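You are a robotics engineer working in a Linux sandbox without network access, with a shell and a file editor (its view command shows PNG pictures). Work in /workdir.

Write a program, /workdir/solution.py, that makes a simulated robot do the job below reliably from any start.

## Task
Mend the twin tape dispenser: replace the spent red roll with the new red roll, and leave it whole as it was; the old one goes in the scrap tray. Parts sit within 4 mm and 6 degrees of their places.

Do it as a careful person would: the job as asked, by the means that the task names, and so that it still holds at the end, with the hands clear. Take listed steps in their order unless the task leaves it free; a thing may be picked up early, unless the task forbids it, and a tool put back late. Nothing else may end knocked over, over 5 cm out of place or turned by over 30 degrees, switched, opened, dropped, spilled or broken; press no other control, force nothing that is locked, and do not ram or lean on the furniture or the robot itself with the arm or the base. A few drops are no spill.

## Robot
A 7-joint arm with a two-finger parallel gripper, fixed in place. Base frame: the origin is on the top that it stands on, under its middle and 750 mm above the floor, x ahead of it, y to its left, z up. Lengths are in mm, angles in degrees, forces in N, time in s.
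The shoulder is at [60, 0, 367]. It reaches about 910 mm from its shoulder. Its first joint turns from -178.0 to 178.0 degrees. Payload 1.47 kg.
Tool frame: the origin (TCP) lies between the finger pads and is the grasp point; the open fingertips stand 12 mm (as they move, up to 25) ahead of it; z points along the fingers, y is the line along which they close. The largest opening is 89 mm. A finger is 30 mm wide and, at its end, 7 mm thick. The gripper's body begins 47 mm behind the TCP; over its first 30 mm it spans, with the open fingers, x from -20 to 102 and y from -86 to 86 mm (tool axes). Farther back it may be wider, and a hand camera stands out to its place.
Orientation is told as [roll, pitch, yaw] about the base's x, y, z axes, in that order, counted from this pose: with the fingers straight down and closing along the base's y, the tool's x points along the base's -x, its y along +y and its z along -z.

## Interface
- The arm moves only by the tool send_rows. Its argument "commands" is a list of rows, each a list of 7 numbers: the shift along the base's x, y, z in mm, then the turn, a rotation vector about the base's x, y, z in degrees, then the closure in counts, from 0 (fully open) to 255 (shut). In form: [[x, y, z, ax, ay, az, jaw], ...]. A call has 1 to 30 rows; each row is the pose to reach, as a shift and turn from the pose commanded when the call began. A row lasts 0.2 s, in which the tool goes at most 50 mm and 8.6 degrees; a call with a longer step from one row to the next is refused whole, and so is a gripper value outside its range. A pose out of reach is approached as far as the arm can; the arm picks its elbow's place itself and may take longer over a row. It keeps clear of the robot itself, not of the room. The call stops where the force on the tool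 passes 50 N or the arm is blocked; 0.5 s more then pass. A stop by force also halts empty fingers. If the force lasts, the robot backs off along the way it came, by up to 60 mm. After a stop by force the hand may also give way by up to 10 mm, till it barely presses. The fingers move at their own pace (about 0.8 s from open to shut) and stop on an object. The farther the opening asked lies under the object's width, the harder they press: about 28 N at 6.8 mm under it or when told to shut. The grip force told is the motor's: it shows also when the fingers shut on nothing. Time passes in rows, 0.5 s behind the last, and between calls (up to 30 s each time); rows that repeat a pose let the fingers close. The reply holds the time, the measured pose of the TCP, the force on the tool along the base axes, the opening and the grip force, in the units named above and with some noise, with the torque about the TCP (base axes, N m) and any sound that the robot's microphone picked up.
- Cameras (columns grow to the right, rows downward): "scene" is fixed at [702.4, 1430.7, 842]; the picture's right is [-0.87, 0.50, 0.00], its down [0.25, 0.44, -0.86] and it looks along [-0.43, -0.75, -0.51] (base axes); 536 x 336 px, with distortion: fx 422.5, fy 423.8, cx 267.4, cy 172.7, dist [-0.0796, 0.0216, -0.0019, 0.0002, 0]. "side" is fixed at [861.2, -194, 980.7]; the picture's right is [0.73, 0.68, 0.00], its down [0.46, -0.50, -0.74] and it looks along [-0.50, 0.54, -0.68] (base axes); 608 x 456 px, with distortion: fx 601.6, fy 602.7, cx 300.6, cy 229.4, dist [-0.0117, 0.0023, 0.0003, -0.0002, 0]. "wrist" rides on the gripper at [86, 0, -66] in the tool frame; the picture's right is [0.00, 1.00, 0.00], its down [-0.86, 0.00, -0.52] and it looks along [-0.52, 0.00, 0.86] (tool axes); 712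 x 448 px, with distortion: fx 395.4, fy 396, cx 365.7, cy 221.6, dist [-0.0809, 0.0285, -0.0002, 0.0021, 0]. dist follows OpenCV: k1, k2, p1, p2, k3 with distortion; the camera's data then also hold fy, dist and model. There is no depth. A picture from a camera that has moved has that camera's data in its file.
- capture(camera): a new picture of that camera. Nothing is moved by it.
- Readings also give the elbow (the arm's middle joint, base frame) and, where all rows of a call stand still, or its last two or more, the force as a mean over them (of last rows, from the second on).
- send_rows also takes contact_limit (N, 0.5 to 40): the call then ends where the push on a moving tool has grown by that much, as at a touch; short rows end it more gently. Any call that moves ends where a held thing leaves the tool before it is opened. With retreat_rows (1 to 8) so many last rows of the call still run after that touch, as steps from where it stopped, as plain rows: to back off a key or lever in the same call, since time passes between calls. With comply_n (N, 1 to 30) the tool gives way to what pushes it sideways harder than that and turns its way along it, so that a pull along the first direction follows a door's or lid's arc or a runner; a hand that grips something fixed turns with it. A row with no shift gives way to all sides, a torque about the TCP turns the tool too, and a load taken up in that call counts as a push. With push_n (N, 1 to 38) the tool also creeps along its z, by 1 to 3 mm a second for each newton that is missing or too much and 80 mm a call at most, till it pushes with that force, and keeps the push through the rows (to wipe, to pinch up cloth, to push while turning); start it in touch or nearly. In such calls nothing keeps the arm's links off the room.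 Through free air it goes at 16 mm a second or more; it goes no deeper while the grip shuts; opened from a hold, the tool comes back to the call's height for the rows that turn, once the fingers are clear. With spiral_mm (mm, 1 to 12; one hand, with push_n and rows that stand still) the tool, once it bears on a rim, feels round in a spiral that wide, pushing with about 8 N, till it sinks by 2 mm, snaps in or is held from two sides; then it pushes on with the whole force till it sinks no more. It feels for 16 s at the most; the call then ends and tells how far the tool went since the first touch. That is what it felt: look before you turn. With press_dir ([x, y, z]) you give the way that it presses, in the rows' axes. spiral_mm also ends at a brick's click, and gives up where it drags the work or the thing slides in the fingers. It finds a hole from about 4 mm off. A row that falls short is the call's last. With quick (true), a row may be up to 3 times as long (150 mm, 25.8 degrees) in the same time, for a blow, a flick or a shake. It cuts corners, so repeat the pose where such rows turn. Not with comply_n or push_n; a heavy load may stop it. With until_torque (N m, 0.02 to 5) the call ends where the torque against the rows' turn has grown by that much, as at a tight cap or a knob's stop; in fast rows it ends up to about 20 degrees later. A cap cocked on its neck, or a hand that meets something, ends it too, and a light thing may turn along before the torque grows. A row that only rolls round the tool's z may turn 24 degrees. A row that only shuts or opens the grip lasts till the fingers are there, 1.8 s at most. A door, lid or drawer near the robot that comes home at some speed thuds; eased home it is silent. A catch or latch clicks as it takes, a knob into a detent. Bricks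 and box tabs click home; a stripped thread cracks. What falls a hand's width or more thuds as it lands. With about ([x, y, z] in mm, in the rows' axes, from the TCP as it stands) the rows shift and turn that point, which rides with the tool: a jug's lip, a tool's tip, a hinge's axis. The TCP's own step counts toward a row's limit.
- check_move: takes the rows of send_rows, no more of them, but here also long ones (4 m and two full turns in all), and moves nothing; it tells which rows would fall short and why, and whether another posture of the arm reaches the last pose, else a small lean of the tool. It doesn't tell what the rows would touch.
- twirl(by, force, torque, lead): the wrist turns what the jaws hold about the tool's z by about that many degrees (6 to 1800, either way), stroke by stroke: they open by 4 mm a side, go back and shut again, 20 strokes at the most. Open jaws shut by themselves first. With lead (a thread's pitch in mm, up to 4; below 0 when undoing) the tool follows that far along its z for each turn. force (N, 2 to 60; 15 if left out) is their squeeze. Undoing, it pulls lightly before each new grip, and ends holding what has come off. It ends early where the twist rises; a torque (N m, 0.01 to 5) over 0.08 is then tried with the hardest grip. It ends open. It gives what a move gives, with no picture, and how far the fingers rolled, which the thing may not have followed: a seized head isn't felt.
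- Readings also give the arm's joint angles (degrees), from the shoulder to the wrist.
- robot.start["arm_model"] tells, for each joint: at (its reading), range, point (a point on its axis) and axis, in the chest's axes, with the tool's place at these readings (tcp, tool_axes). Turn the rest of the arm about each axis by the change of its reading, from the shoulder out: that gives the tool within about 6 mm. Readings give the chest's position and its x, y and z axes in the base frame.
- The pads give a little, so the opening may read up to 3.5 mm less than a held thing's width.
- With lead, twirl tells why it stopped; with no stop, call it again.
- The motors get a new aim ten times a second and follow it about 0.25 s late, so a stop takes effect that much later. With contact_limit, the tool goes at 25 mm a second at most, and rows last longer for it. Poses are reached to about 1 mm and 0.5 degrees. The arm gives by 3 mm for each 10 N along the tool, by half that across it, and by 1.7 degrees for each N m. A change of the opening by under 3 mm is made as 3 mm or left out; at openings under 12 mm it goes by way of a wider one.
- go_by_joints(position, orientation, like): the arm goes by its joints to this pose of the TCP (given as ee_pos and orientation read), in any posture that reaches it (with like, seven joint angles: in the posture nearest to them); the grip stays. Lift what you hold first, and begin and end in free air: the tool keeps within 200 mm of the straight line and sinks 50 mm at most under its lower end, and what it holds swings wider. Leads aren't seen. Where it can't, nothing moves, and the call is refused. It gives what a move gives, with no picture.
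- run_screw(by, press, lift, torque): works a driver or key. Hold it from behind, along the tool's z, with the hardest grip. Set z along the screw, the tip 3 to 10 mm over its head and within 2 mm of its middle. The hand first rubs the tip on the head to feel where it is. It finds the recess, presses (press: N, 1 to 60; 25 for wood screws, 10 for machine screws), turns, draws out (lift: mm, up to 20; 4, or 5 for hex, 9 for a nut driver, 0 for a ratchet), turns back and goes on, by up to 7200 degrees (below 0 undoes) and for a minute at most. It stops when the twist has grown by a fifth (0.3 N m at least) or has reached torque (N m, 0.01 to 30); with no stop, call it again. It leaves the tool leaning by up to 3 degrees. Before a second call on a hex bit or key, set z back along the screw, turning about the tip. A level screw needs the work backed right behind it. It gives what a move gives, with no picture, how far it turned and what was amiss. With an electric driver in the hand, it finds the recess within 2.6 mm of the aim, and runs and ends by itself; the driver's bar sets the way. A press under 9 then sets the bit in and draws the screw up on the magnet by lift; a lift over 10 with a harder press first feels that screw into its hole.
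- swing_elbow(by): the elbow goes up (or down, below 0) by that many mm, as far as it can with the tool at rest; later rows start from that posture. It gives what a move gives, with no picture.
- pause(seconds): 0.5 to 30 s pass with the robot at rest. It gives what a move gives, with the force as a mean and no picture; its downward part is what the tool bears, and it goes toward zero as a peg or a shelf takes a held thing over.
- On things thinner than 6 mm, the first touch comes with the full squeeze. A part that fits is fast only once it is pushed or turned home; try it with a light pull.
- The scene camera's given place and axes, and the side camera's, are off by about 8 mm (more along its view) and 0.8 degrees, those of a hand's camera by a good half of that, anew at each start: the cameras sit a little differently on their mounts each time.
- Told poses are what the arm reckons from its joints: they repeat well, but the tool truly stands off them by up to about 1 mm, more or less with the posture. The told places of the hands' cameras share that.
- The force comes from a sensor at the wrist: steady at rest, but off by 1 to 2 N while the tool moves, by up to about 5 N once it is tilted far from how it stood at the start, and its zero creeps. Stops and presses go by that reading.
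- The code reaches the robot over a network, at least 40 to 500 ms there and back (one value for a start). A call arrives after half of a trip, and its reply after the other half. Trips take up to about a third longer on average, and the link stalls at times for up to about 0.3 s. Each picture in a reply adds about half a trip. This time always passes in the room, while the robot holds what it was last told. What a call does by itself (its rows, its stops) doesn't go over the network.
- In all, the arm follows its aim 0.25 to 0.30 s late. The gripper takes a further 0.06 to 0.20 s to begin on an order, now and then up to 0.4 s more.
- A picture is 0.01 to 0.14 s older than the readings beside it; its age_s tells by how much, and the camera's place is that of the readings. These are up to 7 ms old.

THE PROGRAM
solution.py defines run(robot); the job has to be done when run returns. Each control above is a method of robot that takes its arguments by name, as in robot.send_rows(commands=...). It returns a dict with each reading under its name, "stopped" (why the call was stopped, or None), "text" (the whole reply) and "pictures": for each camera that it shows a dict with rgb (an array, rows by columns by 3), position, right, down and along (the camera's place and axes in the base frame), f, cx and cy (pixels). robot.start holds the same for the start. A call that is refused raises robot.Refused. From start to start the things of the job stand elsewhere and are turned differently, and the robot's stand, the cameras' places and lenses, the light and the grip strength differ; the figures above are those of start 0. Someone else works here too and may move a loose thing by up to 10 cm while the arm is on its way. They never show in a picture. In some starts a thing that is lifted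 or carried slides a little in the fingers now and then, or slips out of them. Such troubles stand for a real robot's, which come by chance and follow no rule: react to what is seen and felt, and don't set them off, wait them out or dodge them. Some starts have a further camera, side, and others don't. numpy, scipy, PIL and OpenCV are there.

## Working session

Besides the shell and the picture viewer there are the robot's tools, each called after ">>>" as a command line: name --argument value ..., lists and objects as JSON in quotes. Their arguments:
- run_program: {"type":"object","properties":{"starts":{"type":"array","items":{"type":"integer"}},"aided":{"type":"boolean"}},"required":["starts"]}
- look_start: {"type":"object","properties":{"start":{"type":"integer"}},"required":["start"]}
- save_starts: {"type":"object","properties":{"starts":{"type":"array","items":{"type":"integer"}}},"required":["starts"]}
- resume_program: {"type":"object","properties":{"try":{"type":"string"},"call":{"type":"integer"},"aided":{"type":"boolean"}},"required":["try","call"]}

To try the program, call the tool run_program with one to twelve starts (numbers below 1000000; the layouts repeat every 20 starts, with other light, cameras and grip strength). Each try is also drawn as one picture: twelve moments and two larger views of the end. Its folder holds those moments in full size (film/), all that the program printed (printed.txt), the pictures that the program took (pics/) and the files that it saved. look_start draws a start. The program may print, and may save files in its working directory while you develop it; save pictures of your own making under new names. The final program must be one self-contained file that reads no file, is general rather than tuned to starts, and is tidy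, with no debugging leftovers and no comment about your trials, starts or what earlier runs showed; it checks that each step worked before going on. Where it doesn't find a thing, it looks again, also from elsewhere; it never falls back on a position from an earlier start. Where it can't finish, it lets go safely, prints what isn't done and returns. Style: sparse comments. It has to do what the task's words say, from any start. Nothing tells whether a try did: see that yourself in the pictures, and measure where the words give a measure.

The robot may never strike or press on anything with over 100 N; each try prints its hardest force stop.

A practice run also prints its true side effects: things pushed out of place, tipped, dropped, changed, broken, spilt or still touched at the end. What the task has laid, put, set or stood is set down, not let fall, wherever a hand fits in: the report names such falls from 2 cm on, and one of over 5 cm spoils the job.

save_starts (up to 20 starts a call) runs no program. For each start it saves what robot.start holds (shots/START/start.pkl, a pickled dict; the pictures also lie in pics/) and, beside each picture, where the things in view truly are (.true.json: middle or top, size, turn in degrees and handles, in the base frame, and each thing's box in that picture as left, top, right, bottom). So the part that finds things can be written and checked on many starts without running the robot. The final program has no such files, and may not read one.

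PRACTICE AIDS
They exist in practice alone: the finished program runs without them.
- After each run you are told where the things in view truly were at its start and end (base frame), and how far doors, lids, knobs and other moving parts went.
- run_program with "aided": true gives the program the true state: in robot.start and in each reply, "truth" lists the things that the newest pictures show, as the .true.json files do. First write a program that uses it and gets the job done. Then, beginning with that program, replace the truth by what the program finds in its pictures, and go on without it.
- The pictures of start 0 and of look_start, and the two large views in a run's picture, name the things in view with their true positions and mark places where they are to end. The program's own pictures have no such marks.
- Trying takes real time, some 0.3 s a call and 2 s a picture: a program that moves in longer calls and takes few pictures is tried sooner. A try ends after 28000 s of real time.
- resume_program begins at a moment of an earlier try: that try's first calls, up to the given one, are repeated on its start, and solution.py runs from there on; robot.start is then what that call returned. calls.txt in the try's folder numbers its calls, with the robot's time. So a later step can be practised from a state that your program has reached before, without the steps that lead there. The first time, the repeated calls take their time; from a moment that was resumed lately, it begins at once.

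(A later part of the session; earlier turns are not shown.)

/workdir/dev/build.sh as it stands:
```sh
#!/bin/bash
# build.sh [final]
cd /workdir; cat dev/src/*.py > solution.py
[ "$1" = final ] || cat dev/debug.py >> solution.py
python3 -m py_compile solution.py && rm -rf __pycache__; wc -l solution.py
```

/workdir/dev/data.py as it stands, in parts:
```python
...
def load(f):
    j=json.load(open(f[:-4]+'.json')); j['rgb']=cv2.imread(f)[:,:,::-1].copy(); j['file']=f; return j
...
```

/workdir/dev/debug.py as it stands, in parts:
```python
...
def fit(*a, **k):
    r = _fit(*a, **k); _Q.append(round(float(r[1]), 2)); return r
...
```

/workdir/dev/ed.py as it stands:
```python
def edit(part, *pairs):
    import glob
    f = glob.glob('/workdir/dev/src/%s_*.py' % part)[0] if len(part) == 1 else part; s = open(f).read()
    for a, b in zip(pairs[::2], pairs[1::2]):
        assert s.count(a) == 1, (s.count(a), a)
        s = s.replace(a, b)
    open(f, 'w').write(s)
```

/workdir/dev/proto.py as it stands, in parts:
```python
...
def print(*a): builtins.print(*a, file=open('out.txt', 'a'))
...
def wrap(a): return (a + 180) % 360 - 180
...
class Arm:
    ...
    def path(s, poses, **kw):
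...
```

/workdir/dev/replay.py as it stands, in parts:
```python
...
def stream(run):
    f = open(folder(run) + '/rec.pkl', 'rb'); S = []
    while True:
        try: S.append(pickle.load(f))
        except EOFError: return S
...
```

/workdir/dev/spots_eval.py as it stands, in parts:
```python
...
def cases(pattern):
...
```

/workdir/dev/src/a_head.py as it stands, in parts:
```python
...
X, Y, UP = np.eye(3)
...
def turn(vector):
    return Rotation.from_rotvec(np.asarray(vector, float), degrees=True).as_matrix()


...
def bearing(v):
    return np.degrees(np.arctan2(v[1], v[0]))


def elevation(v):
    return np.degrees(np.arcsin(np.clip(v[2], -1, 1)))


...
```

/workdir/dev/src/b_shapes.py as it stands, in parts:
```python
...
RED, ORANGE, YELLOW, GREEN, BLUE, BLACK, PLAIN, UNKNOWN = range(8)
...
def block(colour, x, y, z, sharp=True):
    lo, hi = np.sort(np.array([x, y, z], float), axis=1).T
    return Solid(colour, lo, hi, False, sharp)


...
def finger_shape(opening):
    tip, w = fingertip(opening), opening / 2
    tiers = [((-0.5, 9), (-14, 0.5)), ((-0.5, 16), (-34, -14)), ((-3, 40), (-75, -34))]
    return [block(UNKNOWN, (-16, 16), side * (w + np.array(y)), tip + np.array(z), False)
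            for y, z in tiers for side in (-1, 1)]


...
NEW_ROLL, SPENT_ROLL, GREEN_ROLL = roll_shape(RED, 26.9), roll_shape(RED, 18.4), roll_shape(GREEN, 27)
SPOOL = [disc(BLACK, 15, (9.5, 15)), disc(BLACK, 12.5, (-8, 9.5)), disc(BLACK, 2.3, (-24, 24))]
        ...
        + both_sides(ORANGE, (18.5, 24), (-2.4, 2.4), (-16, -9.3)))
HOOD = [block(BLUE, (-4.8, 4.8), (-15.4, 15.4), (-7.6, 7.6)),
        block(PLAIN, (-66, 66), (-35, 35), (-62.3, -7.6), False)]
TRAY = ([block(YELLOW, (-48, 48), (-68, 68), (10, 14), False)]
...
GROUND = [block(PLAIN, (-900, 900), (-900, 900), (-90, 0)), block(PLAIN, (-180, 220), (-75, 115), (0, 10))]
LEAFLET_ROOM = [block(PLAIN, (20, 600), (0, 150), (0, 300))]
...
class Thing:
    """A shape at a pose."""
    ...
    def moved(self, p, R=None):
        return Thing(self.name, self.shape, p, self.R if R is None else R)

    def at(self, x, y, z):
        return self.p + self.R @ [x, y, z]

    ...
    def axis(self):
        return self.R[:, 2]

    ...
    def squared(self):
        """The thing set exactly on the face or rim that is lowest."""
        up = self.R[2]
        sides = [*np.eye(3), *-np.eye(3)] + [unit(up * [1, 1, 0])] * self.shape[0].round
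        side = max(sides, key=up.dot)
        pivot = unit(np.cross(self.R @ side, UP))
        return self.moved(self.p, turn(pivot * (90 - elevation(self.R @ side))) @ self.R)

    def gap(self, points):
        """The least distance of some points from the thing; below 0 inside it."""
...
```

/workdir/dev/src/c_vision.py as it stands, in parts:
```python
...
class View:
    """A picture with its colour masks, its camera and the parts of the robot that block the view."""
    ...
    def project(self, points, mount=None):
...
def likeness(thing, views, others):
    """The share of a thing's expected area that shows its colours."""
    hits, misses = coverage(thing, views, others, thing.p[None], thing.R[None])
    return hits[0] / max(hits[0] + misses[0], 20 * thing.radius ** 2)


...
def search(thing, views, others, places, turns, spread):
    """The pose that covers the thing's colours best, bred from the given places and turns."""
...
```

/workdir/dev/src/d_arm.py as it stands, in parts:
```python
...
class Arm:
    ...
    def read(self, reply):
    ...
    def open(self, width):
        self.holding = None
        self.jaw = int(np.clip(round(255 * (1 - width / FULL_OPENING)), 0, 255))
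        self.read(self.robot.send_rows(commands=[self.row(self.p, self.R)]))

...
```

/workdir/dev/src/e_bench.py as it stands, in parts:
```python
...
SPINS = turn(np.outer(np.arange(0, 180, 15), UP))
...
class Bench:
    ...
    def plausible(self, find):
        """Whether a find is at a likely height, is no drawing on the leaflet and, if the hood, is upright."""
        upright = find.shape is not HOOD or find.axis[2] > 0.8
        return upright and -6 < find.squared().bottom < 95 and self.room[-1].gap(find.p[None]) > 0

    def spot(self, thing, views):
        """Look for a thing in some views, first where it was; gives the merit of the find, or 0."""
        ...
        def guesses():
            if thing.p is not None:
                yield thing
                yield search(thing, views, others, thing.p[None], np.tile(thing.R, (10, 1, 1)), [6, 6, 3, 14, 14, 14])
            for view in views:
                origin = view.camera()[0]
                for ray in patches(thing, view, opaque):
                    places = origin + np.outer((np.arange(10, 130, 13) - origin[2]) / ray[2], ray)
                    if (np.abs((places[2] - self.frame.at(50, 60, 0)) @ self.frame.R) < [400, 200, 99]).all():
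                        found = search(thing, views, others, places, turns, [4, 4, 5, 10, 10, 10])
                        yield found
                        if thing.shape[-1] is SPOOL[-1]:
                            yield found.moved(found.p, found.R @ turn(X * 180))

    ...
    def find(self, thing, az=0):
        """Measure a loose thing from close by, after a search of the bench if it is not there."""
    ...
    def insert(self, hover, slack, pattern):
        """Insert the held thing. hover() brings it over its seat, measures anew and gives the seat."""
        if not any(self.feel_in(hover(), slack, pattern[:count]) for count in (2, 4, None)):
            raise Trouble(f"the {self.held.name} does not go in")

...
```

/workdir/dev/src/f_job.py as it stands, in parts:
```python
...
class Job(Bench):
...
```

```bash
cd /workdir && ls dev dev/data/spots | head -60; cat > dev/hood411.py <<'E'
import sys, glob, json, pickle, time; sys.path.insert(0,'/workdir/dev')
from replay import *
np.set_printoptions(precision=1,suppress=True,linewidth=200)
G={'__name__':'sol'}; exec(''.join(open(f).read() for f in sorted(glob.glob('/workdir/dev/src/*.py'))),G)
globals().update({k:v for k,v in G.items() if not k.startswith('__')})
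S=pickle.load(open('/workdir/dev/data/state411.pkl','rb'))
class Rb: start=stream('060_start411')[0][2]
J=Job(Rb); J.mount[:]=S['mount']; J.white=S['white']
for t in J.things: t.p,t.R=S['things'][t.name]
J.new.shape=NEW_ROLL+SPOOL; J.spent.shape=SPENT_ROLL
J.frame=J.dispenser.moved(*S['frame'])
J.room[1:]=[Thing("ground", GROUND, J.frame.p, J.frame.R),Thing("leaflet", LEAFLET_ROOM, J.frame.at(0, 140, 0), J.frame.R @ turn(X * -24))]
def view(n,width=30):
    b='/workdir/dev/data/059_start411/pics/%03d_wrist'%n
    d=json.load(open(b+'.json')); d['rgb']=np.array(Image.open(b+'.png').convert('RGB'))
    A=np.array([d[k] for k in('right','down','along')]).T
    C=np.array([[0,1,0],[-0.8555,0,-0.5178],[-0.5178,0,0.8555]]).T
    R=A@C.T; p=d['position']-R@[86,0,-66]
    return View(d,J.white,J.mount,[Thing('fingers',finger_shape(width),p,R),J.room[0]])
def loc(t): return (t.p-J.frame.p)@J.frame.R
if __name__=='__main__':
    m=G['match']
    def match2(t,v,o,*a):
        f,s=fit(t,v,o,*a); l=likeness(f,v,o)
        if '-v' in sys.argv: print('     guess',loc(t),'rise %.0f'%elevation(t.axis),'->',loc(f),'rise %.0f yaw %.0f bottom %.0f share %.2f like %.2f'%(elevation(f.axis),wrap(bearing(f.R[:,0])-J.yaw),f.squared().bottom,s,l),J.plausible(f))
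        return f,s*l
    G['match']=match2
    for ns in ([321,323],[321,323,325,327],[331],[341],[352],[354],[356],[371],[384],[386],[397],[399],[401],[412],[450],[452],[454,456],[470,472],[470,472,477,480]):
        J.hood.p,J.hood.R=S['things']['hood']; t0=time.time()
        r=J.spot(J.hood,[view(n,30 if n<460 else 0) for n in ns]); print(ns,round(r,2),loc(J.hood) if r else '','%.1fs'%(time.time()-t0))
E
python3 dev/hood411.py -v
```

```text
dev:
alt.py
build.sh
cover.py
data
data.py
debug.py
e1.py
e2.py
e3.py
e4.py
e5.py
e6.py
e7.py
ed.py
flat.py
hd1.py
hood.py
keep
kin.py
lab.py
layouts.json
lib0.py
mont.py
odd.py
pf.py
plate.py
proto.py
replay.py
show.py
sp1.py
sp2.py
sp3.py
sp4.py
spots.py
spots_eval.py
src
sum.py
tags.py
tri.py

dev/data/spots:
039_start159.pkl
     guess [298.7  97.9  61.7] rise 90 -> [298.7  97.9  61.7] rise 90 yaw -0 bottom -1 share 0.00 like 0.00 True
     guess [309.6  91.3  52.3] rise 60 -> [309.6  91.3  52.3] rise 60 yaw 0 bottom -10 share 0.00 like 0.00 False
     guess [218.7 245.4   3.3] rise -11 -> [218.7 245.4   3.3] rise -11 yaw -27 bottom -32 share 0.00 like 0.00 False
     guess [362.   14.   36.7] rise 60 -> [361.   13.4  36.8] rise 58 yaw -0 bottom -25 share 0.63 like 0.79 False
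     guess [200.2 236.7  33.6] rise 37 -> [201.1 237.4  33.9] rise 38 yaw -39 bottom -1 share 0.52 like 0.88 False
     guess [228.4 230.5  10.9] rise 1 -> [227.9 230.   11.2] rise 2 yaw 24 bottom -24 share 0.18 like 0.52 False
     guess [353.9  18.9  48.1] rise 55 -> [352.9  18.7  47.4] rise 53 yaw 1 bottom -15 share 0.75 like 0.85 False
     guess [362.  210.8  57.9] rise 66 -> [362.  215.1  59.6] rise 65 yaw -21 bottom -3 share 0.46 like 0.85 False
[321, 323] 0  2.2s
     guess [298.7  97.9  61.7] rise 90 -> [298.7  97.9  61.7] rise 90 yaw -0 bottom -1 share 0.00 like 0.00 True
     guess [299.6 110.7  53.5] rise 7 -> [299.6 110.7  53.5] rise 7 yaw -20 bottom 18 share 0.00 like 0.00 False
     guess [227.7 235.9   4.6] rise 10 -> [226.  235.8   4.6] rise 9 yaw 5 bottom -30 share 0.11 like 0.49 False
     guess [371.6   8.8  24.8] rise 33 -> [372.    9.9  24.5] rise 34 yaw -80 bottom -11 share 0.21 like 0.89 False
     guess [198.7 237.4  31.2] rise 50 -> [198.7 236.9  31.1] rise 50 yaw -39 bottom -31 share 0.65 like 0.86 False
     guess [227.  229.1  17. ] rise 6 -> [225.3 227.9  16.4] rise 7 yaw 11 bottom -19 share 0.21 like 0.52 False
     guess [352.1  18.5  50.3] rise 57 -> [350.6  20.1  49.8] rise 55 yaw 1 bottom -12 share 0.69 like 0.87 False
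     guess [366.7 213.2  55.3] rise 56 -> [365.5 212.3  54.9] rise 56 yaw -6 bottom -7 share 0.37 like 0.82 False
     guess [234.  243.8  25.9] rise -5 -> [234.  243.8  25.9] rise -5 yaw -19 bottom -9 share 0.00 like 0.00 False
     guess [362.1  12.8  36.6] rise 61 -> [360.8  13.5  36.7] rise 58 yaw -1 bottom -26 share 0.65 like 0.82 False
     guess [199.2 228.2  50.1] rise 33 -> [199.8 228.3  49.9] rise 33 yaw -38 bottom 15 share 0.72 like 0.89 False
     guess [224.7 228.6  17.8] rise 10 -> [224.2 227.4  17.5] rise 11 yaw 6 bottom -17 share 0.17 like 0.52 False
     guess [357.9  15.1  43. ] rise 60 -> [355.5  17.2  43.5] rise 56 yaw 1 bottom -19 share 0.75 like 0.85 False
     guess [364.7 211.2  56.9] rise 36 -> [364.3 213.6  57.4] rise 36 yaw -3 bottom 22 share 0.38 like 0.84 False
     guess [369.8 236.8  97.1] rise 86 -> [369.8 238.1  96. ] rise 83 yaw -67 bottom 34 share 0.32 like 0.81 False
[321, 323, 325, 327] 0  8.3s
     guess [298.7  97.9  61.7] rise 90 -> [298.7  97.9  61.7] rise 90 yaw -0 bottom -1 share 0.00 like 0.00 True
     guess [298.7  97.9  61.7] rise 90 -> [298.7  97.9  61.7] rise 90 yaw -0 bottom -1 share 0.00 like 0.00 True
     guess [-64.6  17.6  59.5] rise 74 -> [-64.8  17.3  59.5] rise 74 yaw -0 bottom -3 share 0.80 like 1.00 True
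     guess [238.1 271.3   7.3] rise 58 -> [237.9 271.2   7.1] rise 60 yaw -46 bottom -55 share 0.80 like 0.66 False
     guess [120.9 272.6  17.8] rise 56 -> [120.2 273.5  18.4] rise 56 yaw -41 bottom -44 share 0.94 like 0.72 False
     guess [-64.8  17.3  62.3] rise 90 -> [-64.9  17.4  62.3] rise 90 yaw -1 bottom 0 share 0.78 like 1.00 True
[331] 0.8 [-64.9  17.4  62.3] 0.7s
     guess [298.7  97.9  61.7] rise 90 -> [298.7  97.9  61.7] rise 90 yaw -0 bottom -1 share 0.00 like 0.00 True
     guess [298.7  97.9  61.7] rise 90 -> [298.7  97.9  61.7] rise 90 yaw -0 bottom -1 share 0.00 like 0.00 True
     guess [ 3.3 61.8 58.6] rise 71 -> [ 3.4 60.9 58.6] rise 71 yaw -89 bottom -4 share 0.82 like 1.00 True
     guess [ 3.4 60.9 62.3] rise 90 -> [ 4.5 60.6 62.3] rise 90 yaw -89 bottom -0 share 0.93 like 1.00 True
[341] 0.82 [ 4.5 60.6 62.3] 0.4s
     guess [298.7  97.9  61.7] rise 90 -> [298.7  97.9  61.7] rise 90 yaw -0 bottom -1 share 0.00 like 0.00 True
     guess [292.6 116.7  61.2] rise 6 -> [292.6 116.7  61.2] rise 6 yaw -44 bottom 26 share 0.00 like 0.00 False
     guess [ 11.4 -65.2  45.2] rise 86 -> [ 11.8 -64.2  45.1] rise 87 yaw -113 bottom -17 share 0.04 like 0.86 False
     guess [-80.9 -50.9   7.2] rise 58 -> [-81.  -51.9   7.1] rise 57 yaw 50 bottom -55 share 0.56 like 0.88 False
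     guess [-85.2 -50.7  -0.6] rise 61 -> [-85.4 -51.3  -0.6] rise 59 yaw 50 bottom -63 share 0.60 like 0.88 False
     guess [-80.6  -2.5  18.1] rise 61 -> [-79.9  -1.5  17.9] rise 61 yaw 41 bottom -44 share 0.68 like 1.00 False
     guess [45.1  2.  40.8] rise 54 -> [46.   2.5 40.8] rise 54 yaw 37 bottom -22 share 0.28 like 0.83 False
     guess [-25.4  10.4  45.8] rise 70 -> [-25.4  10.4  45.8] rise 70 yaw 30 bottom -16 share 0.00 like 0.95 False
     guess [354.5  29.7  47.3] rise 82 -> [354.1  29.3  47.5] rise 83 yaw -2 bottom -15 share 0.92 like 0.97 False
     guess [ 96.3 278.9  13. ] rise 45 -> [ 95.7 279.   13.4] rise 48 yaw -23 bottom -49 share 0.86 like 0.78 False
[352] 0  1.5s
     guess [298.7  97.9  61.7] rise 90 -> [298.7  97.9  61.7] rise 90 yaw -0 bottom -1 share 0.00 like 0.00 True
     guess [304.4 111.1  67.4] rise -18 -> [304.4 111.1  67.4] rise -18 yaw 24 bottom 32 share 0.00 like 0.00 False
     guess [347.6  23.5  48.3] rise 68 -> [346.9  23.6  48.6] rise 69 yaw 3 bottom -14 share 1.00 like 0.89 False
     guess [214.5 236.4   5. ] rise 15 -> [216.5 238.2   5.3] rise 15 yaw 28 bottom -30 share 0.44 like 0.53 False
     guess [190.5 251.5  19.5] rise 27 -> [190.3 251.4  19.9] rise 30 yaw -18 bottom -15 share 0.71 like 0.83 False
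     guess [162.  263.3   2.1] rise 15 -> [161.6 266.2   3.5] rise 15 yaw 61 bottom -31 share 0.36 like 0.50 False
[354] 0  0.9s
     guess [298.7  97.9  61.7] rise 90 -> [298.7  97.9  61.7] rise 90 yaw -0 bottom -1 share 0.00 like 0.00 True
     guess [298.7  97.9  61.7] rise 90 -> [298.7  97.9  61.7] rise 90 yaw -0 bottom -1 share 0.00 like 0.00 True
     guess [12.  62.1 66.6] rise 47 -> [12.  61.7 66.7] rise 47 yaw -89 bottom 4 share 0.53 like 1.00 False
[356] 0  0.3s
     guess [298.7  97.9  61.7] rise 90 -> [298.7  97.9  61.7] rise 90 yaw -0 bottom -1 share 0.00 like 0.00 True
     guess [298.7  97.9  61.7] rise 90 -> [298.7  97.9  61.7] rise 90 yaw -0 bottom -1 share 0.00 like 0.00 True
     guess [-38.3  59.9  14.7] rise 51 -> [-38.5  58.8  14.8] rise 51 yaw -89 bottom -48 share 1.00 like 1.00 False
     guess [-67.7 -21.1  12.7] rise 42 -> [-66.2 -21.2  12.4] rise 43 yaw -28 bottom -23 share 0.44 like 1.00 False
     guess [ 88.2 256.2  19.1] rise 2 -> [ 88.8 257.9  19.7] rise 1 yaw 11 bottom -15 share 0.36 like 0.48 False
     guess [-54.6  58.6  10.5] rise 65 -> [-54.9  58.   10.6] rise 64 yaw -90 bottom -52 share 1.00 like 0.98 False
[371] 0  0.8s
     guess [298.7  97.9  61.7] rise 90 -> [298.7  97.9  61.7] rise 90 yaw -0 bottom -1 share 0.00 like 0.00 True
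     guess [298.7  97.9  61.7] rise 90 -> [298.7  97.9  61.7] rise 90 yaw -0 bottom -1 share 0.00 like 0.00 True
     guess [-63.7  -3.3  56.9] rise 63 -> [-64.1  -3.9  56.8] rise 63 yaw 1 bottom -5 share 0.80 like 0.83 True
     guess [-62.3  50.7  23.1] rise 72 -> [-62.6  50.7  23.1] rise 72 yaw 1 bottom -39 share 0.82 like 0.79 False
     guess [-172.2  197.4  -12.7] rise 35 -> [-171.7  197.   -12.9] rise 36 yaw 16 bottom -79 share 0.33 like 0.99 False
     guess [237.  267.5   8.7] rise 48 -> [238.8 268.8  10.4] rise 48 yaw -41 bottom -52 share 0.70 like 0.51 False
     guess [131.1 289.5   1.6] rise 56 -> [130.6 290.4   2.2] rise 59 yaw -44 bottom -60 share 0.84 like 0.73 False
     guess [-64.1  -3.9  62.3] rise 90 -> [-64.5  -3.2  62.3] rise 90 yaw 2 bottom 0 share 0.55 like 0.90 True
[384] 0.67 [-64.5  -3.2  62.3] 1.1s
     guess [298.7  97.9  61.7] rise 90 -> [298.7  97.9  61.7] rise 90 yaw -0 bottom -1 share 0.00 like 0.00 True
     guess [298.7  97.9  61.7] rise 90 -> [298.7  97.9  61.7] rise 90 yaw -0 bottom -1 share 0.00 like 0.00 True
     guess [-2.  60.7 66.7] rise 73 -> [-2.  60.6 66.7] rise 73 yaw -90 bottom 4 share 0.82 like 1.00 True
     guess [-2.  60.6 62.3] rise 90 -> [-1.  60.5 62.3] rise 90 yaw -89 bottom -0 share 0.93 like 1.00 True
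[386] 0.82 [-1.  60.5 62.3] 0.4s
     guess [298.7  97.9  61.7] rise 90 -> [298.7  97.9  61.7] rise 90 yaw -0 bottom -1 share 0.00 like 0.00 True
     guess [290.4 116.1  60.5] rise 5 -> [290.4 116.1  60.5] rise 5 yaw -40 bottom 25 share 0.00 like 0.00 False
     guess [ 68.9 -72.3 121.9] rise 57 -> [ 69.3 -72.2 121.8] rise 57 yaw -69 bottom 60 share 0.04 like 0.85 True
     guess [ -1.1 -57.9  40. ] rise 69 -> [ -2.1 -58.7  40.2] rise 69 yaw 88 bottom -22 share 0.36 like 0.89 False
     guess [-76.2 -50.5  15.6] rise 53 -> [-75.5 -51.6  15.4] rise 53 yaw 51 bottom -47 share 0.60 like 0.86 False
     guess [-72.9 -51.1  19.8] rise 52 -> [-72.8 -51.9  19.7] rise 52 yaw 52 bottom -43 share 0.60 like 0.87 False
     guess [-69.6  -2.2  38.3] rise 81 -> [-69.2  -2.3  38.2] rise 82 yaw 20 bottom -24 share 0.80 like 0.95 False
     guess [38.2  8.3 37.6] rise 79 -> [38.2  8.7 37.7] rise 78 yaw 29 bottom -25 share 0.36 like 0.92 False
     guess [362.3  32.3  36.2] rise 85 -> [361.5  31.8  36.4] rise 86 yaw -0 bottom -26 share 0.77 like 0.99 False
     guess [ 95.  282.3   8.3] rise 43 -> [ 94.6 282.9   9. ] rise 46 yaw -23 bottom -53 share 0.78 like 0.81 False
[397] 0  1.5s
     guess [298.7  97.9  61.7] rise 90 -> [298.7  97.9  61.7] rise 90 yaw -0 bottom -1 share 0.00 like 0.00 True
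     guess [308.8  99.6  68.4] rise -20 -> [308.8  99.6  68.4] rise -20 yaw 31 bottom 33 share 0.00 like 0.00 False
     guess [348.3  24.3  43. ] rise 55 -> [347.8  23.9  43.4] rise 56 yaw -2 bottom -19 share 0.95 like 0.90 False
     guess [217.2 244.1  -2.4] rise 8 -> [217.7 245.7  -1.9] rise 8 yaw 48 bottom -37 share 0.44 like 0.70 False
     guess [182.7 266.4  -1.8] rise 30 -> [182.5 267.4  -1. ] rise 32 yaw -17 bottom -36 share 0.70 like 0.83 False
     guess [164.6 266.7   2.9] rise 13 -> [164.7 268.9   3.9] rise 13 yaw 34 bottom -31 share 0.32 like 0.61 False
[399] 0  0.9s
     guess [298.7  97.9  61.7] rise 90 -> [298.7  97.9  61.7] rise 90 yaw -0 bottom -1 share 0.00 like 0.00 True
     guess [298.7  97.9  61.7] rise 90 -> [298.7  97.9  61.7] rise 90 yaw -0 bottom -1 share 0.00 like 0.00 True
     guess [15.3 62.  64.8] rise 79 -> [15.4 61.7 64.8] rise 79 yaw -90 bottom 3 share 0.70 like 1.00 True
     guess [15.4 61.7 62.3] rise 90 -> [15.3 61.7 62.3] rise 90 yaw -90 bottom -0 share 0.88 like 1.00 True
[401] 0.7 [15.3 61.7 62.3] 0.4s
     guess [298.7  97.9  61.7] rise 90 -> [298.7  97.9  61.7] rise 90 yaw -0 bottom -1 share 0.00 like 0.00 True
     guess [298.7  97.9  61.7] rise 90 -> [298.7  97.9  61.7] rise 90 yaw -0 bottom -1 share 0.00 like 0.00 True
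     guess [-32.7  61.8  34. ] rise 61 -> [-32.7  60.7  34.1] rise 61 yaw -90 bottom -28 share 0.98 like 1.00 False
     guess [ 92.5 252.   28.7] rise -3 -> [ 93.7 254.5  29.6] rise -3 yaw 12 bottom -5 share 0.40 like 0.63 False
     guess [-67.1 -20.5  13.5] rise 43 -> [-66.2 -20.2  13.3] rise 43 yaw -28 bottom -49 share 0.60 like 1.00 False
     guess [-55.5  58.2  32.6] rise 54 -> [-54.8  57.1  32.5] rise 53 yaw -74 bottom -30 share 0.83 like 0.98 False
[412] 0  0.8s
     guess [298.7  97.9  61.7] rise 90 -> [298.7  97.9  61.7] rise 90 yaw -0 bottom -1 share 0.00 like 0.00 True
     guess [293.6 118.6  59.7] rise 7 -> [293.6 118.6  59.7] rise 7 yaw -45 bottom 25 share 0.00 like 0.00 False
     guess [ 53.5 -67.1  53.1] rise 55 -> [ 53.8 -67.   53.1] rise 55 yaw -82 bottom -9 share 0.04 like 0.86 False
     guess [  1.2 -58.2  45.8] rise 74 -> [  0.6 -58.5  46. ] rise 73 yaw -93 bottom -16 share 0.36 like 0.96 False
     guess [-68.3 -51.3  29.1] rise 49 -> [-67.5 -52.3  28.8] rise 49 yaw 53 bottom -33 share 0.60 like 0.85 False
     guess [-68.5 -51.5  26.1] rise 56 -> [-68.2 -52.6  25.9] rise 55 yaw 53 bottom -36 share 0.56 like 0.83 False
     guess [-91.    2.7   9.6] rise 45 -> [-90.6   3.5   9.5] rise 45 yaw 20 bottom -53 share 0.96 like 1.00 False
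     guess [357.2  30.8  43.6] rise 81 -> [356.7  30.4  44. ] rise 83 yaw -2 bottom -18 share 0.91 like 0.98 False
     guess [ 94.8 286.7   3.6] rise 45 -> [ 94.4 287.7   4.5] rise 49 yaw -18 bottom -58 share 0.91 like 0.80 False
[450] 0  1.4s
     guess [298.7  97.9  61.7] rise 90 -> [298.7  97.9  61.7] rise 90 yaw -0 bottom -1 share 0.00 like 0.00 True
     guess [306.8 107.1  52. ] rise -8 -> [306.8 107.1  52. ] rise -8 yaw -2 bottom 17 share 0.00 like 0.00 False
     guess [345.2  23.2  64.7] rise 40 -> [345.   23.7  65.2] rise 41 yaw 3 bottom 30 share 1.00 like 0.92 False
     guess [221.5 243.8   1.1] rise 3 -> [220.3 242.9   0.9] rise 3 yaw 53 bottom -34 share 0.20 like 0.81 False
     guess [188.4 257.2  12.2] rise 31 -> [187.6 257.2  12.5] rise 33 yaw -15 bottom -22 share 0.82 like 0.84 False
     guess [161.8 262.8   2.8] rise 16 -> [161.  265.4   4.3] rise 15 yaw 65 bottom -31 share 0.28 like 0.15 False
[452] 0  0.9s
     guess [298.7  97.9  61.7] rise 90 -> [298.7  97.9  61.7] rise 90 yaw -0 bottom -1 share 0.00 like 0.00 True
     guess [287.4 122.2  61.6] rise 67 -> [287.4 122.2  61.6] rise 67 yaw -32 bottom -1 share 0.00 like 0.00 True
     guess [345.6  23.   61. ] rise 73 -> [345.2  23.6  61.4] rise 82 yaw 4 bottom -1 share 0.98 like 0.90 True
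     guess [392.8 204.6  42.9] rise 67 -> [391.  204.6  42.1] rise 66 yaw -83 bottom -20 share 0.68 like 0.94 False
     guess [347.2  21.7  58.8] rise 77 -> [345.6  23.3  61. ] rise 83 yaw 3 bottom -1 share 0.98 like 0.89 True
     guess [345.2  23.6  62.3] rise 90 -> [344.7  24.   62.3] rise 90 yaw 4 bottom -0 share 0.89 like 0.84 True
[454, 456] 0.89 [344.7  24.   62.3] 1.4s
     guess [298.7  97.9  61.7] rise 90 -> [298.7  97.9  61.7] rise 90 yaw -0 bottom -1 share 0.00 like 0.00 True
     guess [286.2 131.3  60.7] rise 68 -> [286.2 131.3  60.7] rise 68 yaw -7 bottom -2 share 0.00 like 0.00 True
     guess [324.4  21.   57.8] rise 79 -> [322.7  22.3  60.1] rise 82 yaw 4 bottom -2 share 0.76 like 0.80 True
     guess [393.2 202.3  54.3] rise 35 -> [394.1 202.   54.7] rise 33 yaw 95 bottom 20 share 0.56 like 0.91 False
     guess [324.2  21.7  57.7] rise 76 -> [322.8  22.2  59.9] rise 81 yaw 4 bottom -2 share 0.72 like 0.81 True
     guess [322.7  22.3  62.3] rise 90 -> [321.4  23.4  62.3] rise 90 yaw 4 bottom -0 share 0.70 like 0.75 True
[470, 472] 0.61 [321.4  23.4  62.3] 1.4s
     guess [298.7  97.9  61.7] rise 90 -> [298.7  97.9  61.7] rise 90 yaw -0 bottom -1 share 0.00 like 0.00 True
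     guess [279.3 114.7  61.8] rise 3 -> [279.3 114.7  61.8] rise 3 yaw -41 bottom 27 share 0.00 like 0.00 False
     guess [322.8  23.6  60.3] rise 76 -> [321.8  23.1  61.4] rise 82 yaw 4 bottom -1 share 0.88 like 0.87 True
     guess [396.2 205.   50.8] rise 7 -> [396.3 205.1  49.4] rise 7 yaw -108 bottom 14 share 0.19 like 0.96 False
     guess [322.7  22.7  60.4] rise 78 -> [321.9  23.1  61.3] rise 82 yaw 4 bottom -1 share 0.88 like 0.87 True
     guess [322.3  23.   60.8] rise 80 -> [321.9  23.1  61.3] rise 83 yaw 4 bottom -1 share 0.87 like 0.87 True
     guess [322.5  23.   60.9] rise 78 -> [321.9  23.1  61.3] rise 83 yaw 3 bottom -1 share 0.89 like 0.87 True
     guess [321.9  23.1  62.3] rise 90 -> [321.5  23.2  62.3] rise 90 yaw 4 bottom -0 share 0.74 like 0.83 True
[470, 472, 477, 480] 0.77 [321.5  23.2  62.3] 4.1s
```

```bash
cd /workdir && cat dev/spots.py dev/spots_eval.py; python3 - <<'E'
import sys; sys.path.insert(0,'dev')
from ed import edit
edit('e','''        """Whether a find is at a likely height, is no drawing on the leaflet and, if the hood, is upright."""
        upright = find.shape is not HOOD or find.axis[2] > 0.8
        return upright and -6 < find.squared().bottom < 95 and self.room[-1].gap(find.p[None]) > 0
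''','''        """Whether a find is at a likely height and is no drawing on the leaflet or edge of the dispenser."""
        if find.shape is HOOD and (find.axis[2] < 0.8 or self.dispenser.gap(find.p[None]) < 20):
            return False
        return -6 < find.squared().bottom < 95 and self.room[-1].gap(find.p[None]) > 0
''','''                    places = origin + np.outer((np.arange(10, 130, 13) - origin[2]) / ray[2], ray)
                    if (np.abs((places[2] - self.frame.at(50, 60, 0)) @ self.frame.R) < [400, 200, 99]).all():
''','''                    places = origin + np.outer((np.arange(10, 130, 13) - origin[2]) / ray[2], ray)
                    if (np.abs((places[2] - self.frame.at(50, 60, 0)) @ self.frame.R) < [400, 200, 99]).all():
                        if thing is self.hood:
                            on_desk = origin + ray * (HANDLE_HEIGHT - origin[2]) / ray[2]
                            yield search(thing, views, others, on_desk[None], SPINS, [4, 4, 0, 0, 0, 10])
''')
edit('b','''HOOD = [block(BLUE, (-4.8, 4.8), (-15.4, 15.4), (-7.6, 7.6)),
        block(PLAIN, (-66, 66), (-35, 35), (-62.3, -7.6), False)]''','''HANDLE_HEIGHT = 62.3
HOOD = [block(BLUE, (-4.8, 4.8), (-15.4, 15.4), (-7.6, 7.6)),
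        block(PLAIN, (-66, 66), (-35, 35), (-HANDLE_HEIGHT, -7.6), False)]''')
E
python3 dev/hood411.py
```

```text
"""spots.py RUN... : record the inputs of every spot() of runs; without arguments re-evaluate them with the present source"""
import sys, pickle, glob, os, time; sys.path.insert(0,'/workdir/dev')
from replay import *
D='/workdir/dev/data/spots/'; os.makedirs(D,exist_ok=True)
pack=lambda t:(t.name,[tuple(x) for x in t.shape],None if t.p is None else t.p.copy(),t.R.copy())
def record(run):
    cases=[]
    def patch(G):
        spot=G['Bench'].spot
        def f(s,thing,views):
            cases.append(dict(run=run,n=s.robot.n,thing=thing.name,frame=pack(s.frame),things=[pack(t) for t in s.things],truth=s.robot.truth,
                views=[dict({k:(x.astype(np.float16) if k=='rgb' else np.packbits(x) if k=='masks' else x) for k,x in v.__dict__.items() if k not in('fingers','blinds')}, blinds=[pack(t) for t in getattr(v,'fingers',None) or v.blinds]) for v in views]))
            return spot(s,thing,views)
        G['Bench'].spot=f
    play(run,patch=patch); pickle.dump(cases,open(D+run+'.pkl','wb'))
if __name__=='__main__':
    for run in sys.argv[1:]: record(run)
import sys, pickle, glob, time; sys.path.insert(0,'/workdir/dev')
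exec(''.join(open(f).read() for f in sorted(glob.glob('/workdir/dev/src/*.py'))))
from replay import Robot
np.set_printoptions(precision=1, suppress=True, linewidth=200)
NAMES = {'hood': ('dust hood', -27.3), 'clip': ('spool clip', 0), 'spent roll': ('spent red roll', 0), 'new roll': ('red roll', 0), 'spool': ('ribbed spool', 0)}
KNOWN=[SPOOL,SPENT_ROLL,NEW_ROLL,SPENT_ROLL+SPOOL,NEW_ROLL+SPOOL,CLIP,HOOD]
def shape(s):
    for k in KNOWN:
        if len(k)==len(s) and all(np.allclose(a.hi,b[2]) and a.colour==b[0] for a,b in zip(k,s)): return k
    return [Solid(*x) for x in s]
un=lambda t:Thing(t[0],shape(t[1]),t[2],t[3])
def cases(pattern):
  for f in sorted(glob.glob('/workdir/dev/data/spots/%s*.pkl'%pattern)):
    C=pickle.load(open(f,'rb')); job=Job(Robot(C[0]['run']))
    for c in C:
        for t,s in zip(job.things,c['things']): u=un(s); t.shape,t.p,t.R=u.shape,u.p,u.R
        job.frame=un(c['frame']); views=[]
        for d in c['views']:
            v=View.__new__(View); v.__dict__.update(d); v.rgb=d['rgb'].astype(np.float32); v.masks=np.unpackbits(d['masks']).reshape(8,448,712)
            v.blinds=[un(t) for t in d['blinds']][:1]+[job.room[0]]; views.append(v)
        yield c,job,[t for t in job.things if t.name==c['thing']][0],views
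if __name__=='__main__':
  for c,job,t,views in cases(sys.argv[1]):
    t0=time.time(); ok=job.spot(t,views); n,dz=NAMES[t.name]; T=c['truth'].get(n)
    if ok and T:
        ctr=t.at(0,0,dz); k=min(T,key=lambda k:np.linalg.norm(ctr-k['centre'])); e=ctr-k['centre']; tilt=90-abs(elevation(t.axis)); tt=min(k['tilt'],180-k['tilt'])
        if np.abs(e).max()<(2.6 if len(views)==2 else 6) and abs(tilt-tt)<3: continue
        print(c['run'],c['n'],t.name,len(views),'err',e,'tilt %.0f true %d'%(tilt,tt),'%.1fs'%(time.time()-t0))
    else: print(c['run'],c['n'],t.name,len(views),ok,'in view' if T else 'not in view')
[321, 323] 0.53 [345.4  23.8  62.3] 3.7s
[321, 323, 325, 327] 0.53 [345.2  23.8  62.3] 15.0s
[331] 0  1.1s
[341] 0  0.4s
[352] 0.93 [344.1  24.3  62.3] 2.8s
[354] 0.87 [345.1  23.2  62.3] 1.6s
[356] 0  0.4s
[371] 0  1.3s
[384] 0  1.8s
[386] 0  0.4s
[397] 0.93 [343.7  23.9  62.3] 2.8s
[399] 0.9 [345.2  23.2  62.3] 1.6s
[401] 0  0.5s
[412] 0  1.3s
[450] 0.93 [344.1  24.2  62.3] 2.5s
[452] 0.9 [345.2  23.3  62.3] 1.6s
[454, 456] 0.89 [344.7  24.   62.3] 2.1s
[470, 472] 0.61 [321.4  23.4  62.3] 2.1s
[470, 472, 477, 480] 0.77 [321.5  23.2  62.3] 6.7s
```

```bash
cd /workdir && (python3 dev/spots.py 042_start174 048_start253 & python3 dev/spots.py 048_start264 058_start312; wait) 2>&1 | tail; cat > /tmp/ev.py <<'E'
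import sys; sys.path.insert(0,'/workdir/dev')
from spots_eval import *
for pat in sys.argv[1:]:
  for c,job,t,views in cases(pat):
    if t.name!='hood': continue
    job.room[1:]=[Thing("ground", GROUND, job.frame.p, job.frame.R),Thing("leaflet", LEAFLET_ROOM, job.frame.at(0, 140, 0), job.frame.R @ turn(X * -24))]
    ok=job.spot(t,views); T=c['truth'].get('dust hood')
    print(c['run'],c['n'],len(views),round(ok,2),(t.at(0,0,-27.3)-T[0]['centre'], round(90-elevation(t.axis)),T[0]['tilt']) if ok and T else ('in view' if T else 'not in view'))
E
python3 /tmp/ev.py 042 048 058
```

```text
042_start174 137 2 0.69 (array([ 0.7,  0.3, -0. ]), 0, 0)
042_start174 141 4 0.79 (array([ 0.3, -0.2, -0. ]), 0, 0)
042_start174 145 2 0.91 (array([ 0.5, -0.6, -0. ]), 0, 0)
042_start174 245 2 0.89 (array([ 0.3, -0.8,  0. ]), 0, 0)
042_start174 348 2 0.9 (array([ 0.2, -0.7, -0. ]), 0, 0)
042_start174 365 2 0.92 (array([ 0.7, -0.6, -0. ]), 0, 0)
042_start174 369 4 0.9 (array([ 0.8, -0.5, -0. ]), 0, 0)
042_start174 372 1 0 in view
042_start174 374 1 0 in view
042_start174 376 1 0.93 (array([ 0.1, -0.4, -0. ]), 0, 0)
042_start174 378 1 0.92 (array([ 0.9, -0.4,  0. ]), 0, 0)
042_start174 380 1 0 in view
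042_start174 382 1 0 in view
042_start174 388 2 0.89 (array([ 1. , -0.7,  0. ]), 0, 0)
042_start174 392 4 0.89 (array([ 0.8, -0.6, -0. ]), 0, 0)
042_start174 395 1 0 in view
042_start174 397 1 0 in view
042_start174 399 1 0.84 (array([-2.2,  2.6, -0. ]), 0, 0)
042_start174 403 2 0 in view
042_start174 409 2 0 in view
042_start174 413 4 0.94 (array([ 0.1, -1.3, -0. ]), 0, 0)
042_start174 415 1 0 in view
042_start174 417 1 0 in view
042_start174 419 1 0.89 (array([-0.1,  0.1, -0. ]), 0, 0)
042_start174 421 1 0.98 (array([ 0.8, -0.4, -0. ]), 0, 0)
042_start174 426 2 0.91 (array([ 0.6, -0.8, -0. ]), 0, 0)
042_start174 430 4 0.92 (array([ 0.6, -0.7, -0. ]), 0, 0)
042_start174 433 1 0 in view
042_start174 435 1 0 in view
042_start174 441 2 0.94 (array([ 0.8, -0.3, -0. ]), 0, 0)
042_start174 445 4 0.93 (array([ 0.8, -0.6, -0. ]), 0, 0)
042_start174 447 1 0 in view
042_start174 449 1 0 in view
042_start174 451 1 0.91 (array([ 0.2, -0.5, -0. ]), 0, 0)
042_start174 455 2 0.93 (array([ 0.6, -0.8, -0. ]), 0, 0)
042_start174 459 4 0.92 (array([ 0.7, -0.7, -0. ]), 0, 0)
042_start174 462 1 0.98 (array([ 0.8, -0.2, -0. ]), 0, 0)
042_start174 467 2 0.87 (array([ 0.5, -0.7, -0. ]), 0, 0)
048_start253 259 2 0.96 (array([ 0.8,  0.4, -0. ]), 0, 0)
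048_start253 270 2 0.84 (array([ 0.9, -1.1, -0. ]), 0, 0)
048_start253 274 2 0.92 (array([ 1.5, -1.3, -0. ]), 0, 0)
048_start253 289 2 0.9 (array([ 1.6, -1.3, -0. ]), 0, 0)
048_start264 257 2 0.98 (array([ 0.5,  0. , -0. ]), 0, 0)
048_start264 271 2 0.57 (array([0.2, 0.5, 0. ]), 0, 0)
048_start264 275 4 0.61 (array([0.2, 0.5, 0. ]), 0, 0)
048_start264 282 2 0.82 (array([ 0.3,  0.3, -0. ]), 0, 0)
048_start264 297 2 0.66 (array([ 0. ,  0.2, -0. ]), 0, 0)
048_start264 304 4 0.78 (array([-0.1,  0.2, -0. ]), 0, 0)
048_start264 320 2 0.62 (array([-0.,  0., -0.]), 0, 0)
048_start264 325 4 0.69 (array([ 0.1,  0.1, -0. ]), 0, 0)
058_start312 275 2 0.94 (array([-0. , -0.2, -0. ]), 0, 0)
058_start312 288 2 0.6 (array([ 0.1,  1. , -0. ]), 0, 0)
058_start312 292 4 0.61 (array([ 0.1,  1. , -0. ]), 0, 0)
058_start312 299 2 0.87 (array([-0.1,  0.2, -0. ]), 0, 0)
058_start312 314 2 0.69 (array([-0.8,  0.2, -0. ]), 0, 0)
058_start312 321 4 0.77 (array([-0.8,  0.1, -0. ]), 0, 0)
058_start312 337 2 0.7 (array([-0.6, -0. ,  0. ]), 0, 0)
058_start312 342 4 0.76 (array([-0.5, -0.1, -0. ]), 0, 0)
```

```bash
cd /workdir && cat > /tmp/ev2.py <<'E'
import sys; sys.path.insert(0,'/workdir/dev')
from spots_eval import *
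for c,job,t,views in cases('042'):
    if t.name!='hood' or c['n'] not in (372,374,380,382,395,397,403,409,415,417,433,435,447,449): continue
    p=np.array(c['truth']['dust hood'][0]['centre'])+UP*27.3
    print(c['n'],(p-job.frame.p)@job.frame.R,[v.project(p)[0] for v in views])
E
python3 /tmp/ev2.py
```

```text
372 [339.8  50.7  62.3] [array([-157. ,  152.9])]
374 [339.8  50.7  62.3] [array([-1000., -1000.])]
380 [339.8  50.7  62.3] [array([-1000., -1000.])]
382 [339.8  50.7  62.3] [array([-1000., -1000.])]
395 [339.8  50.7  62.3] [array([-156.4,  153.6])]
397 [339.8  50.7  62.3] [array([-1000., -1000.])]
403 [339.8  50.7  62.3] [array([-1000., -1000.]), array([-1000., -1000.])]
409 [339.8  50.7  62.3] [array([-1000., -1000.]), array([-1000., -1000.])]
415 [339.8  50.7  62.3] [array([-159. ,  152.6])]
417 [339.8  50.7  62.3] [array([-1000., -1000.])]
433 [339.8  50.7  62.3] [array([-1000., -1000.])]
435 [339.8  50.7  62.3] [array([-1000., -1000.])]
447 [339.8  50.7  62.3] [array([-157. ,  151.1])]
449 [339.8  50.7  62.3] [array([-1000., -1000.])]
```

```bash
cd /workdir && for r in runs/048_start253 runs/048_start264; do grep -A4 "hood has moved" $r/out.txt | cut -c1-150; done; grep -c "" /dev/null; grep -h -B3 -A4 "clip has moved" runs/0[45]*/out.txt | grep "spot\|TROUBLE" | cut -c1-150 | head -20
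```

```text
!! TROUBLE 263 376.6 the hood has moved ['refit_hood', 'take']
   266 380.4 check_dispenser True rise 90 err [-0.3  0.4  0. ] tilt 0 [0.99]
   270 384.1 spot True 0.79/2 hood at [365.8  73.9  62.3] rise 90 err [-1.1 -1.  -0. ] tilt 0
   274 393.3 spot True 0.92/2 hood at [365.6  73.4  62.3] rise 90 err [-1.3 -1.5 -0. ] tilt 0
   274 393.3 choose False
!! TROUBLE 262 400.5 the hood has moved ['refit_hood', 'take']
   266 406.0 check_dispenser True .] rise 90 err [0.6 0.9 0. ] tilt 0 [0.99]
   271 414.4 spot False 0.00/2 hood at [298.6  96.1  62.3] rise 90 err [-31.8  68.6  -0. ] tilt 0
   275 422.1 spot True 0.54/4 hood at [331.   27.3  62.3] rise 90 err [ 0.5 -0.2  0. ] tilt 0
   282 449.3 spot True 0.82/2 hood at [330.7  27.2  62.3] rise 90 err [ 0.3 -0.3 -0. ] tilt 0
0
   100 139.9 spot True 0.93/2 clip at [223.7 -93.9  17.2] rise -90
!! TROUBLE 104 147.1 the clip has moved ['refit_clip', 'right_clip', 'take']
   109 152.4 spot True 0.93/2 clip at [170.  -97.9  17.2] rise -90
   113 157.4 spot True 0.94/2 clip at [170.  -97.7  17.2] rise -90
   85 127.8 spot True 0.90/2 clip at [-30.9  20.1  80. ] rise 90 err [ 0.3 -0.3  5. ] tilt 0
!! TROUBLE 89 131.7 the clip has moved ['park_clip', 'unseat', 'take']
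   94 137.6 spot True 0.87/2 clip at [-30.1  17.9  80. ] rise 90 err [ 1.1 -2.4  5. ] tilt 0
   99 143.1 spot True 0.85/2 clip at [-30.7  20.2  80. ] rise 90 err [ 0.6 -0.1  5. ] tilt 0
!! TROUBLE 103 147.6 the clip has moved ['park_clip', 'unseat', 'take']
   108 154.2 spot True 0.89/2 clip at [-30.1  17.8  80. ] rise 90 err [ 1.1 -2.6  5. ] tilt 0
   113 160.6 spot True 0.89/2 clip at [-31.2  20.2  80. ] rise 90 err [ 0.1 -0.2  5. ] tilt 0
!! TROUBLE 117 165.1 the clip has moved ['park_clip', 'unseat', 'take']
   122 171.1 spot True 0.88/2 clip at [-31.2  19.6  75.6] rise 90 err [ 0.1 -0.7  0.6] tilt 0
   127 176.9 spot True 0.90/2 clip at [-31.2  20.   75.5] rise 89 err [ 0.1 -0.3  0.5] tilt 0
```

```bash
cd /workdir && awk 'length>120{print FILENAME": "FNR}' dev/src/*.py; dev/build.sh final && cp solution.py dev/keep/solution_final_061.py && cp -r dev/src dev/keep/src_061
```

```text
1530 solution.py
```

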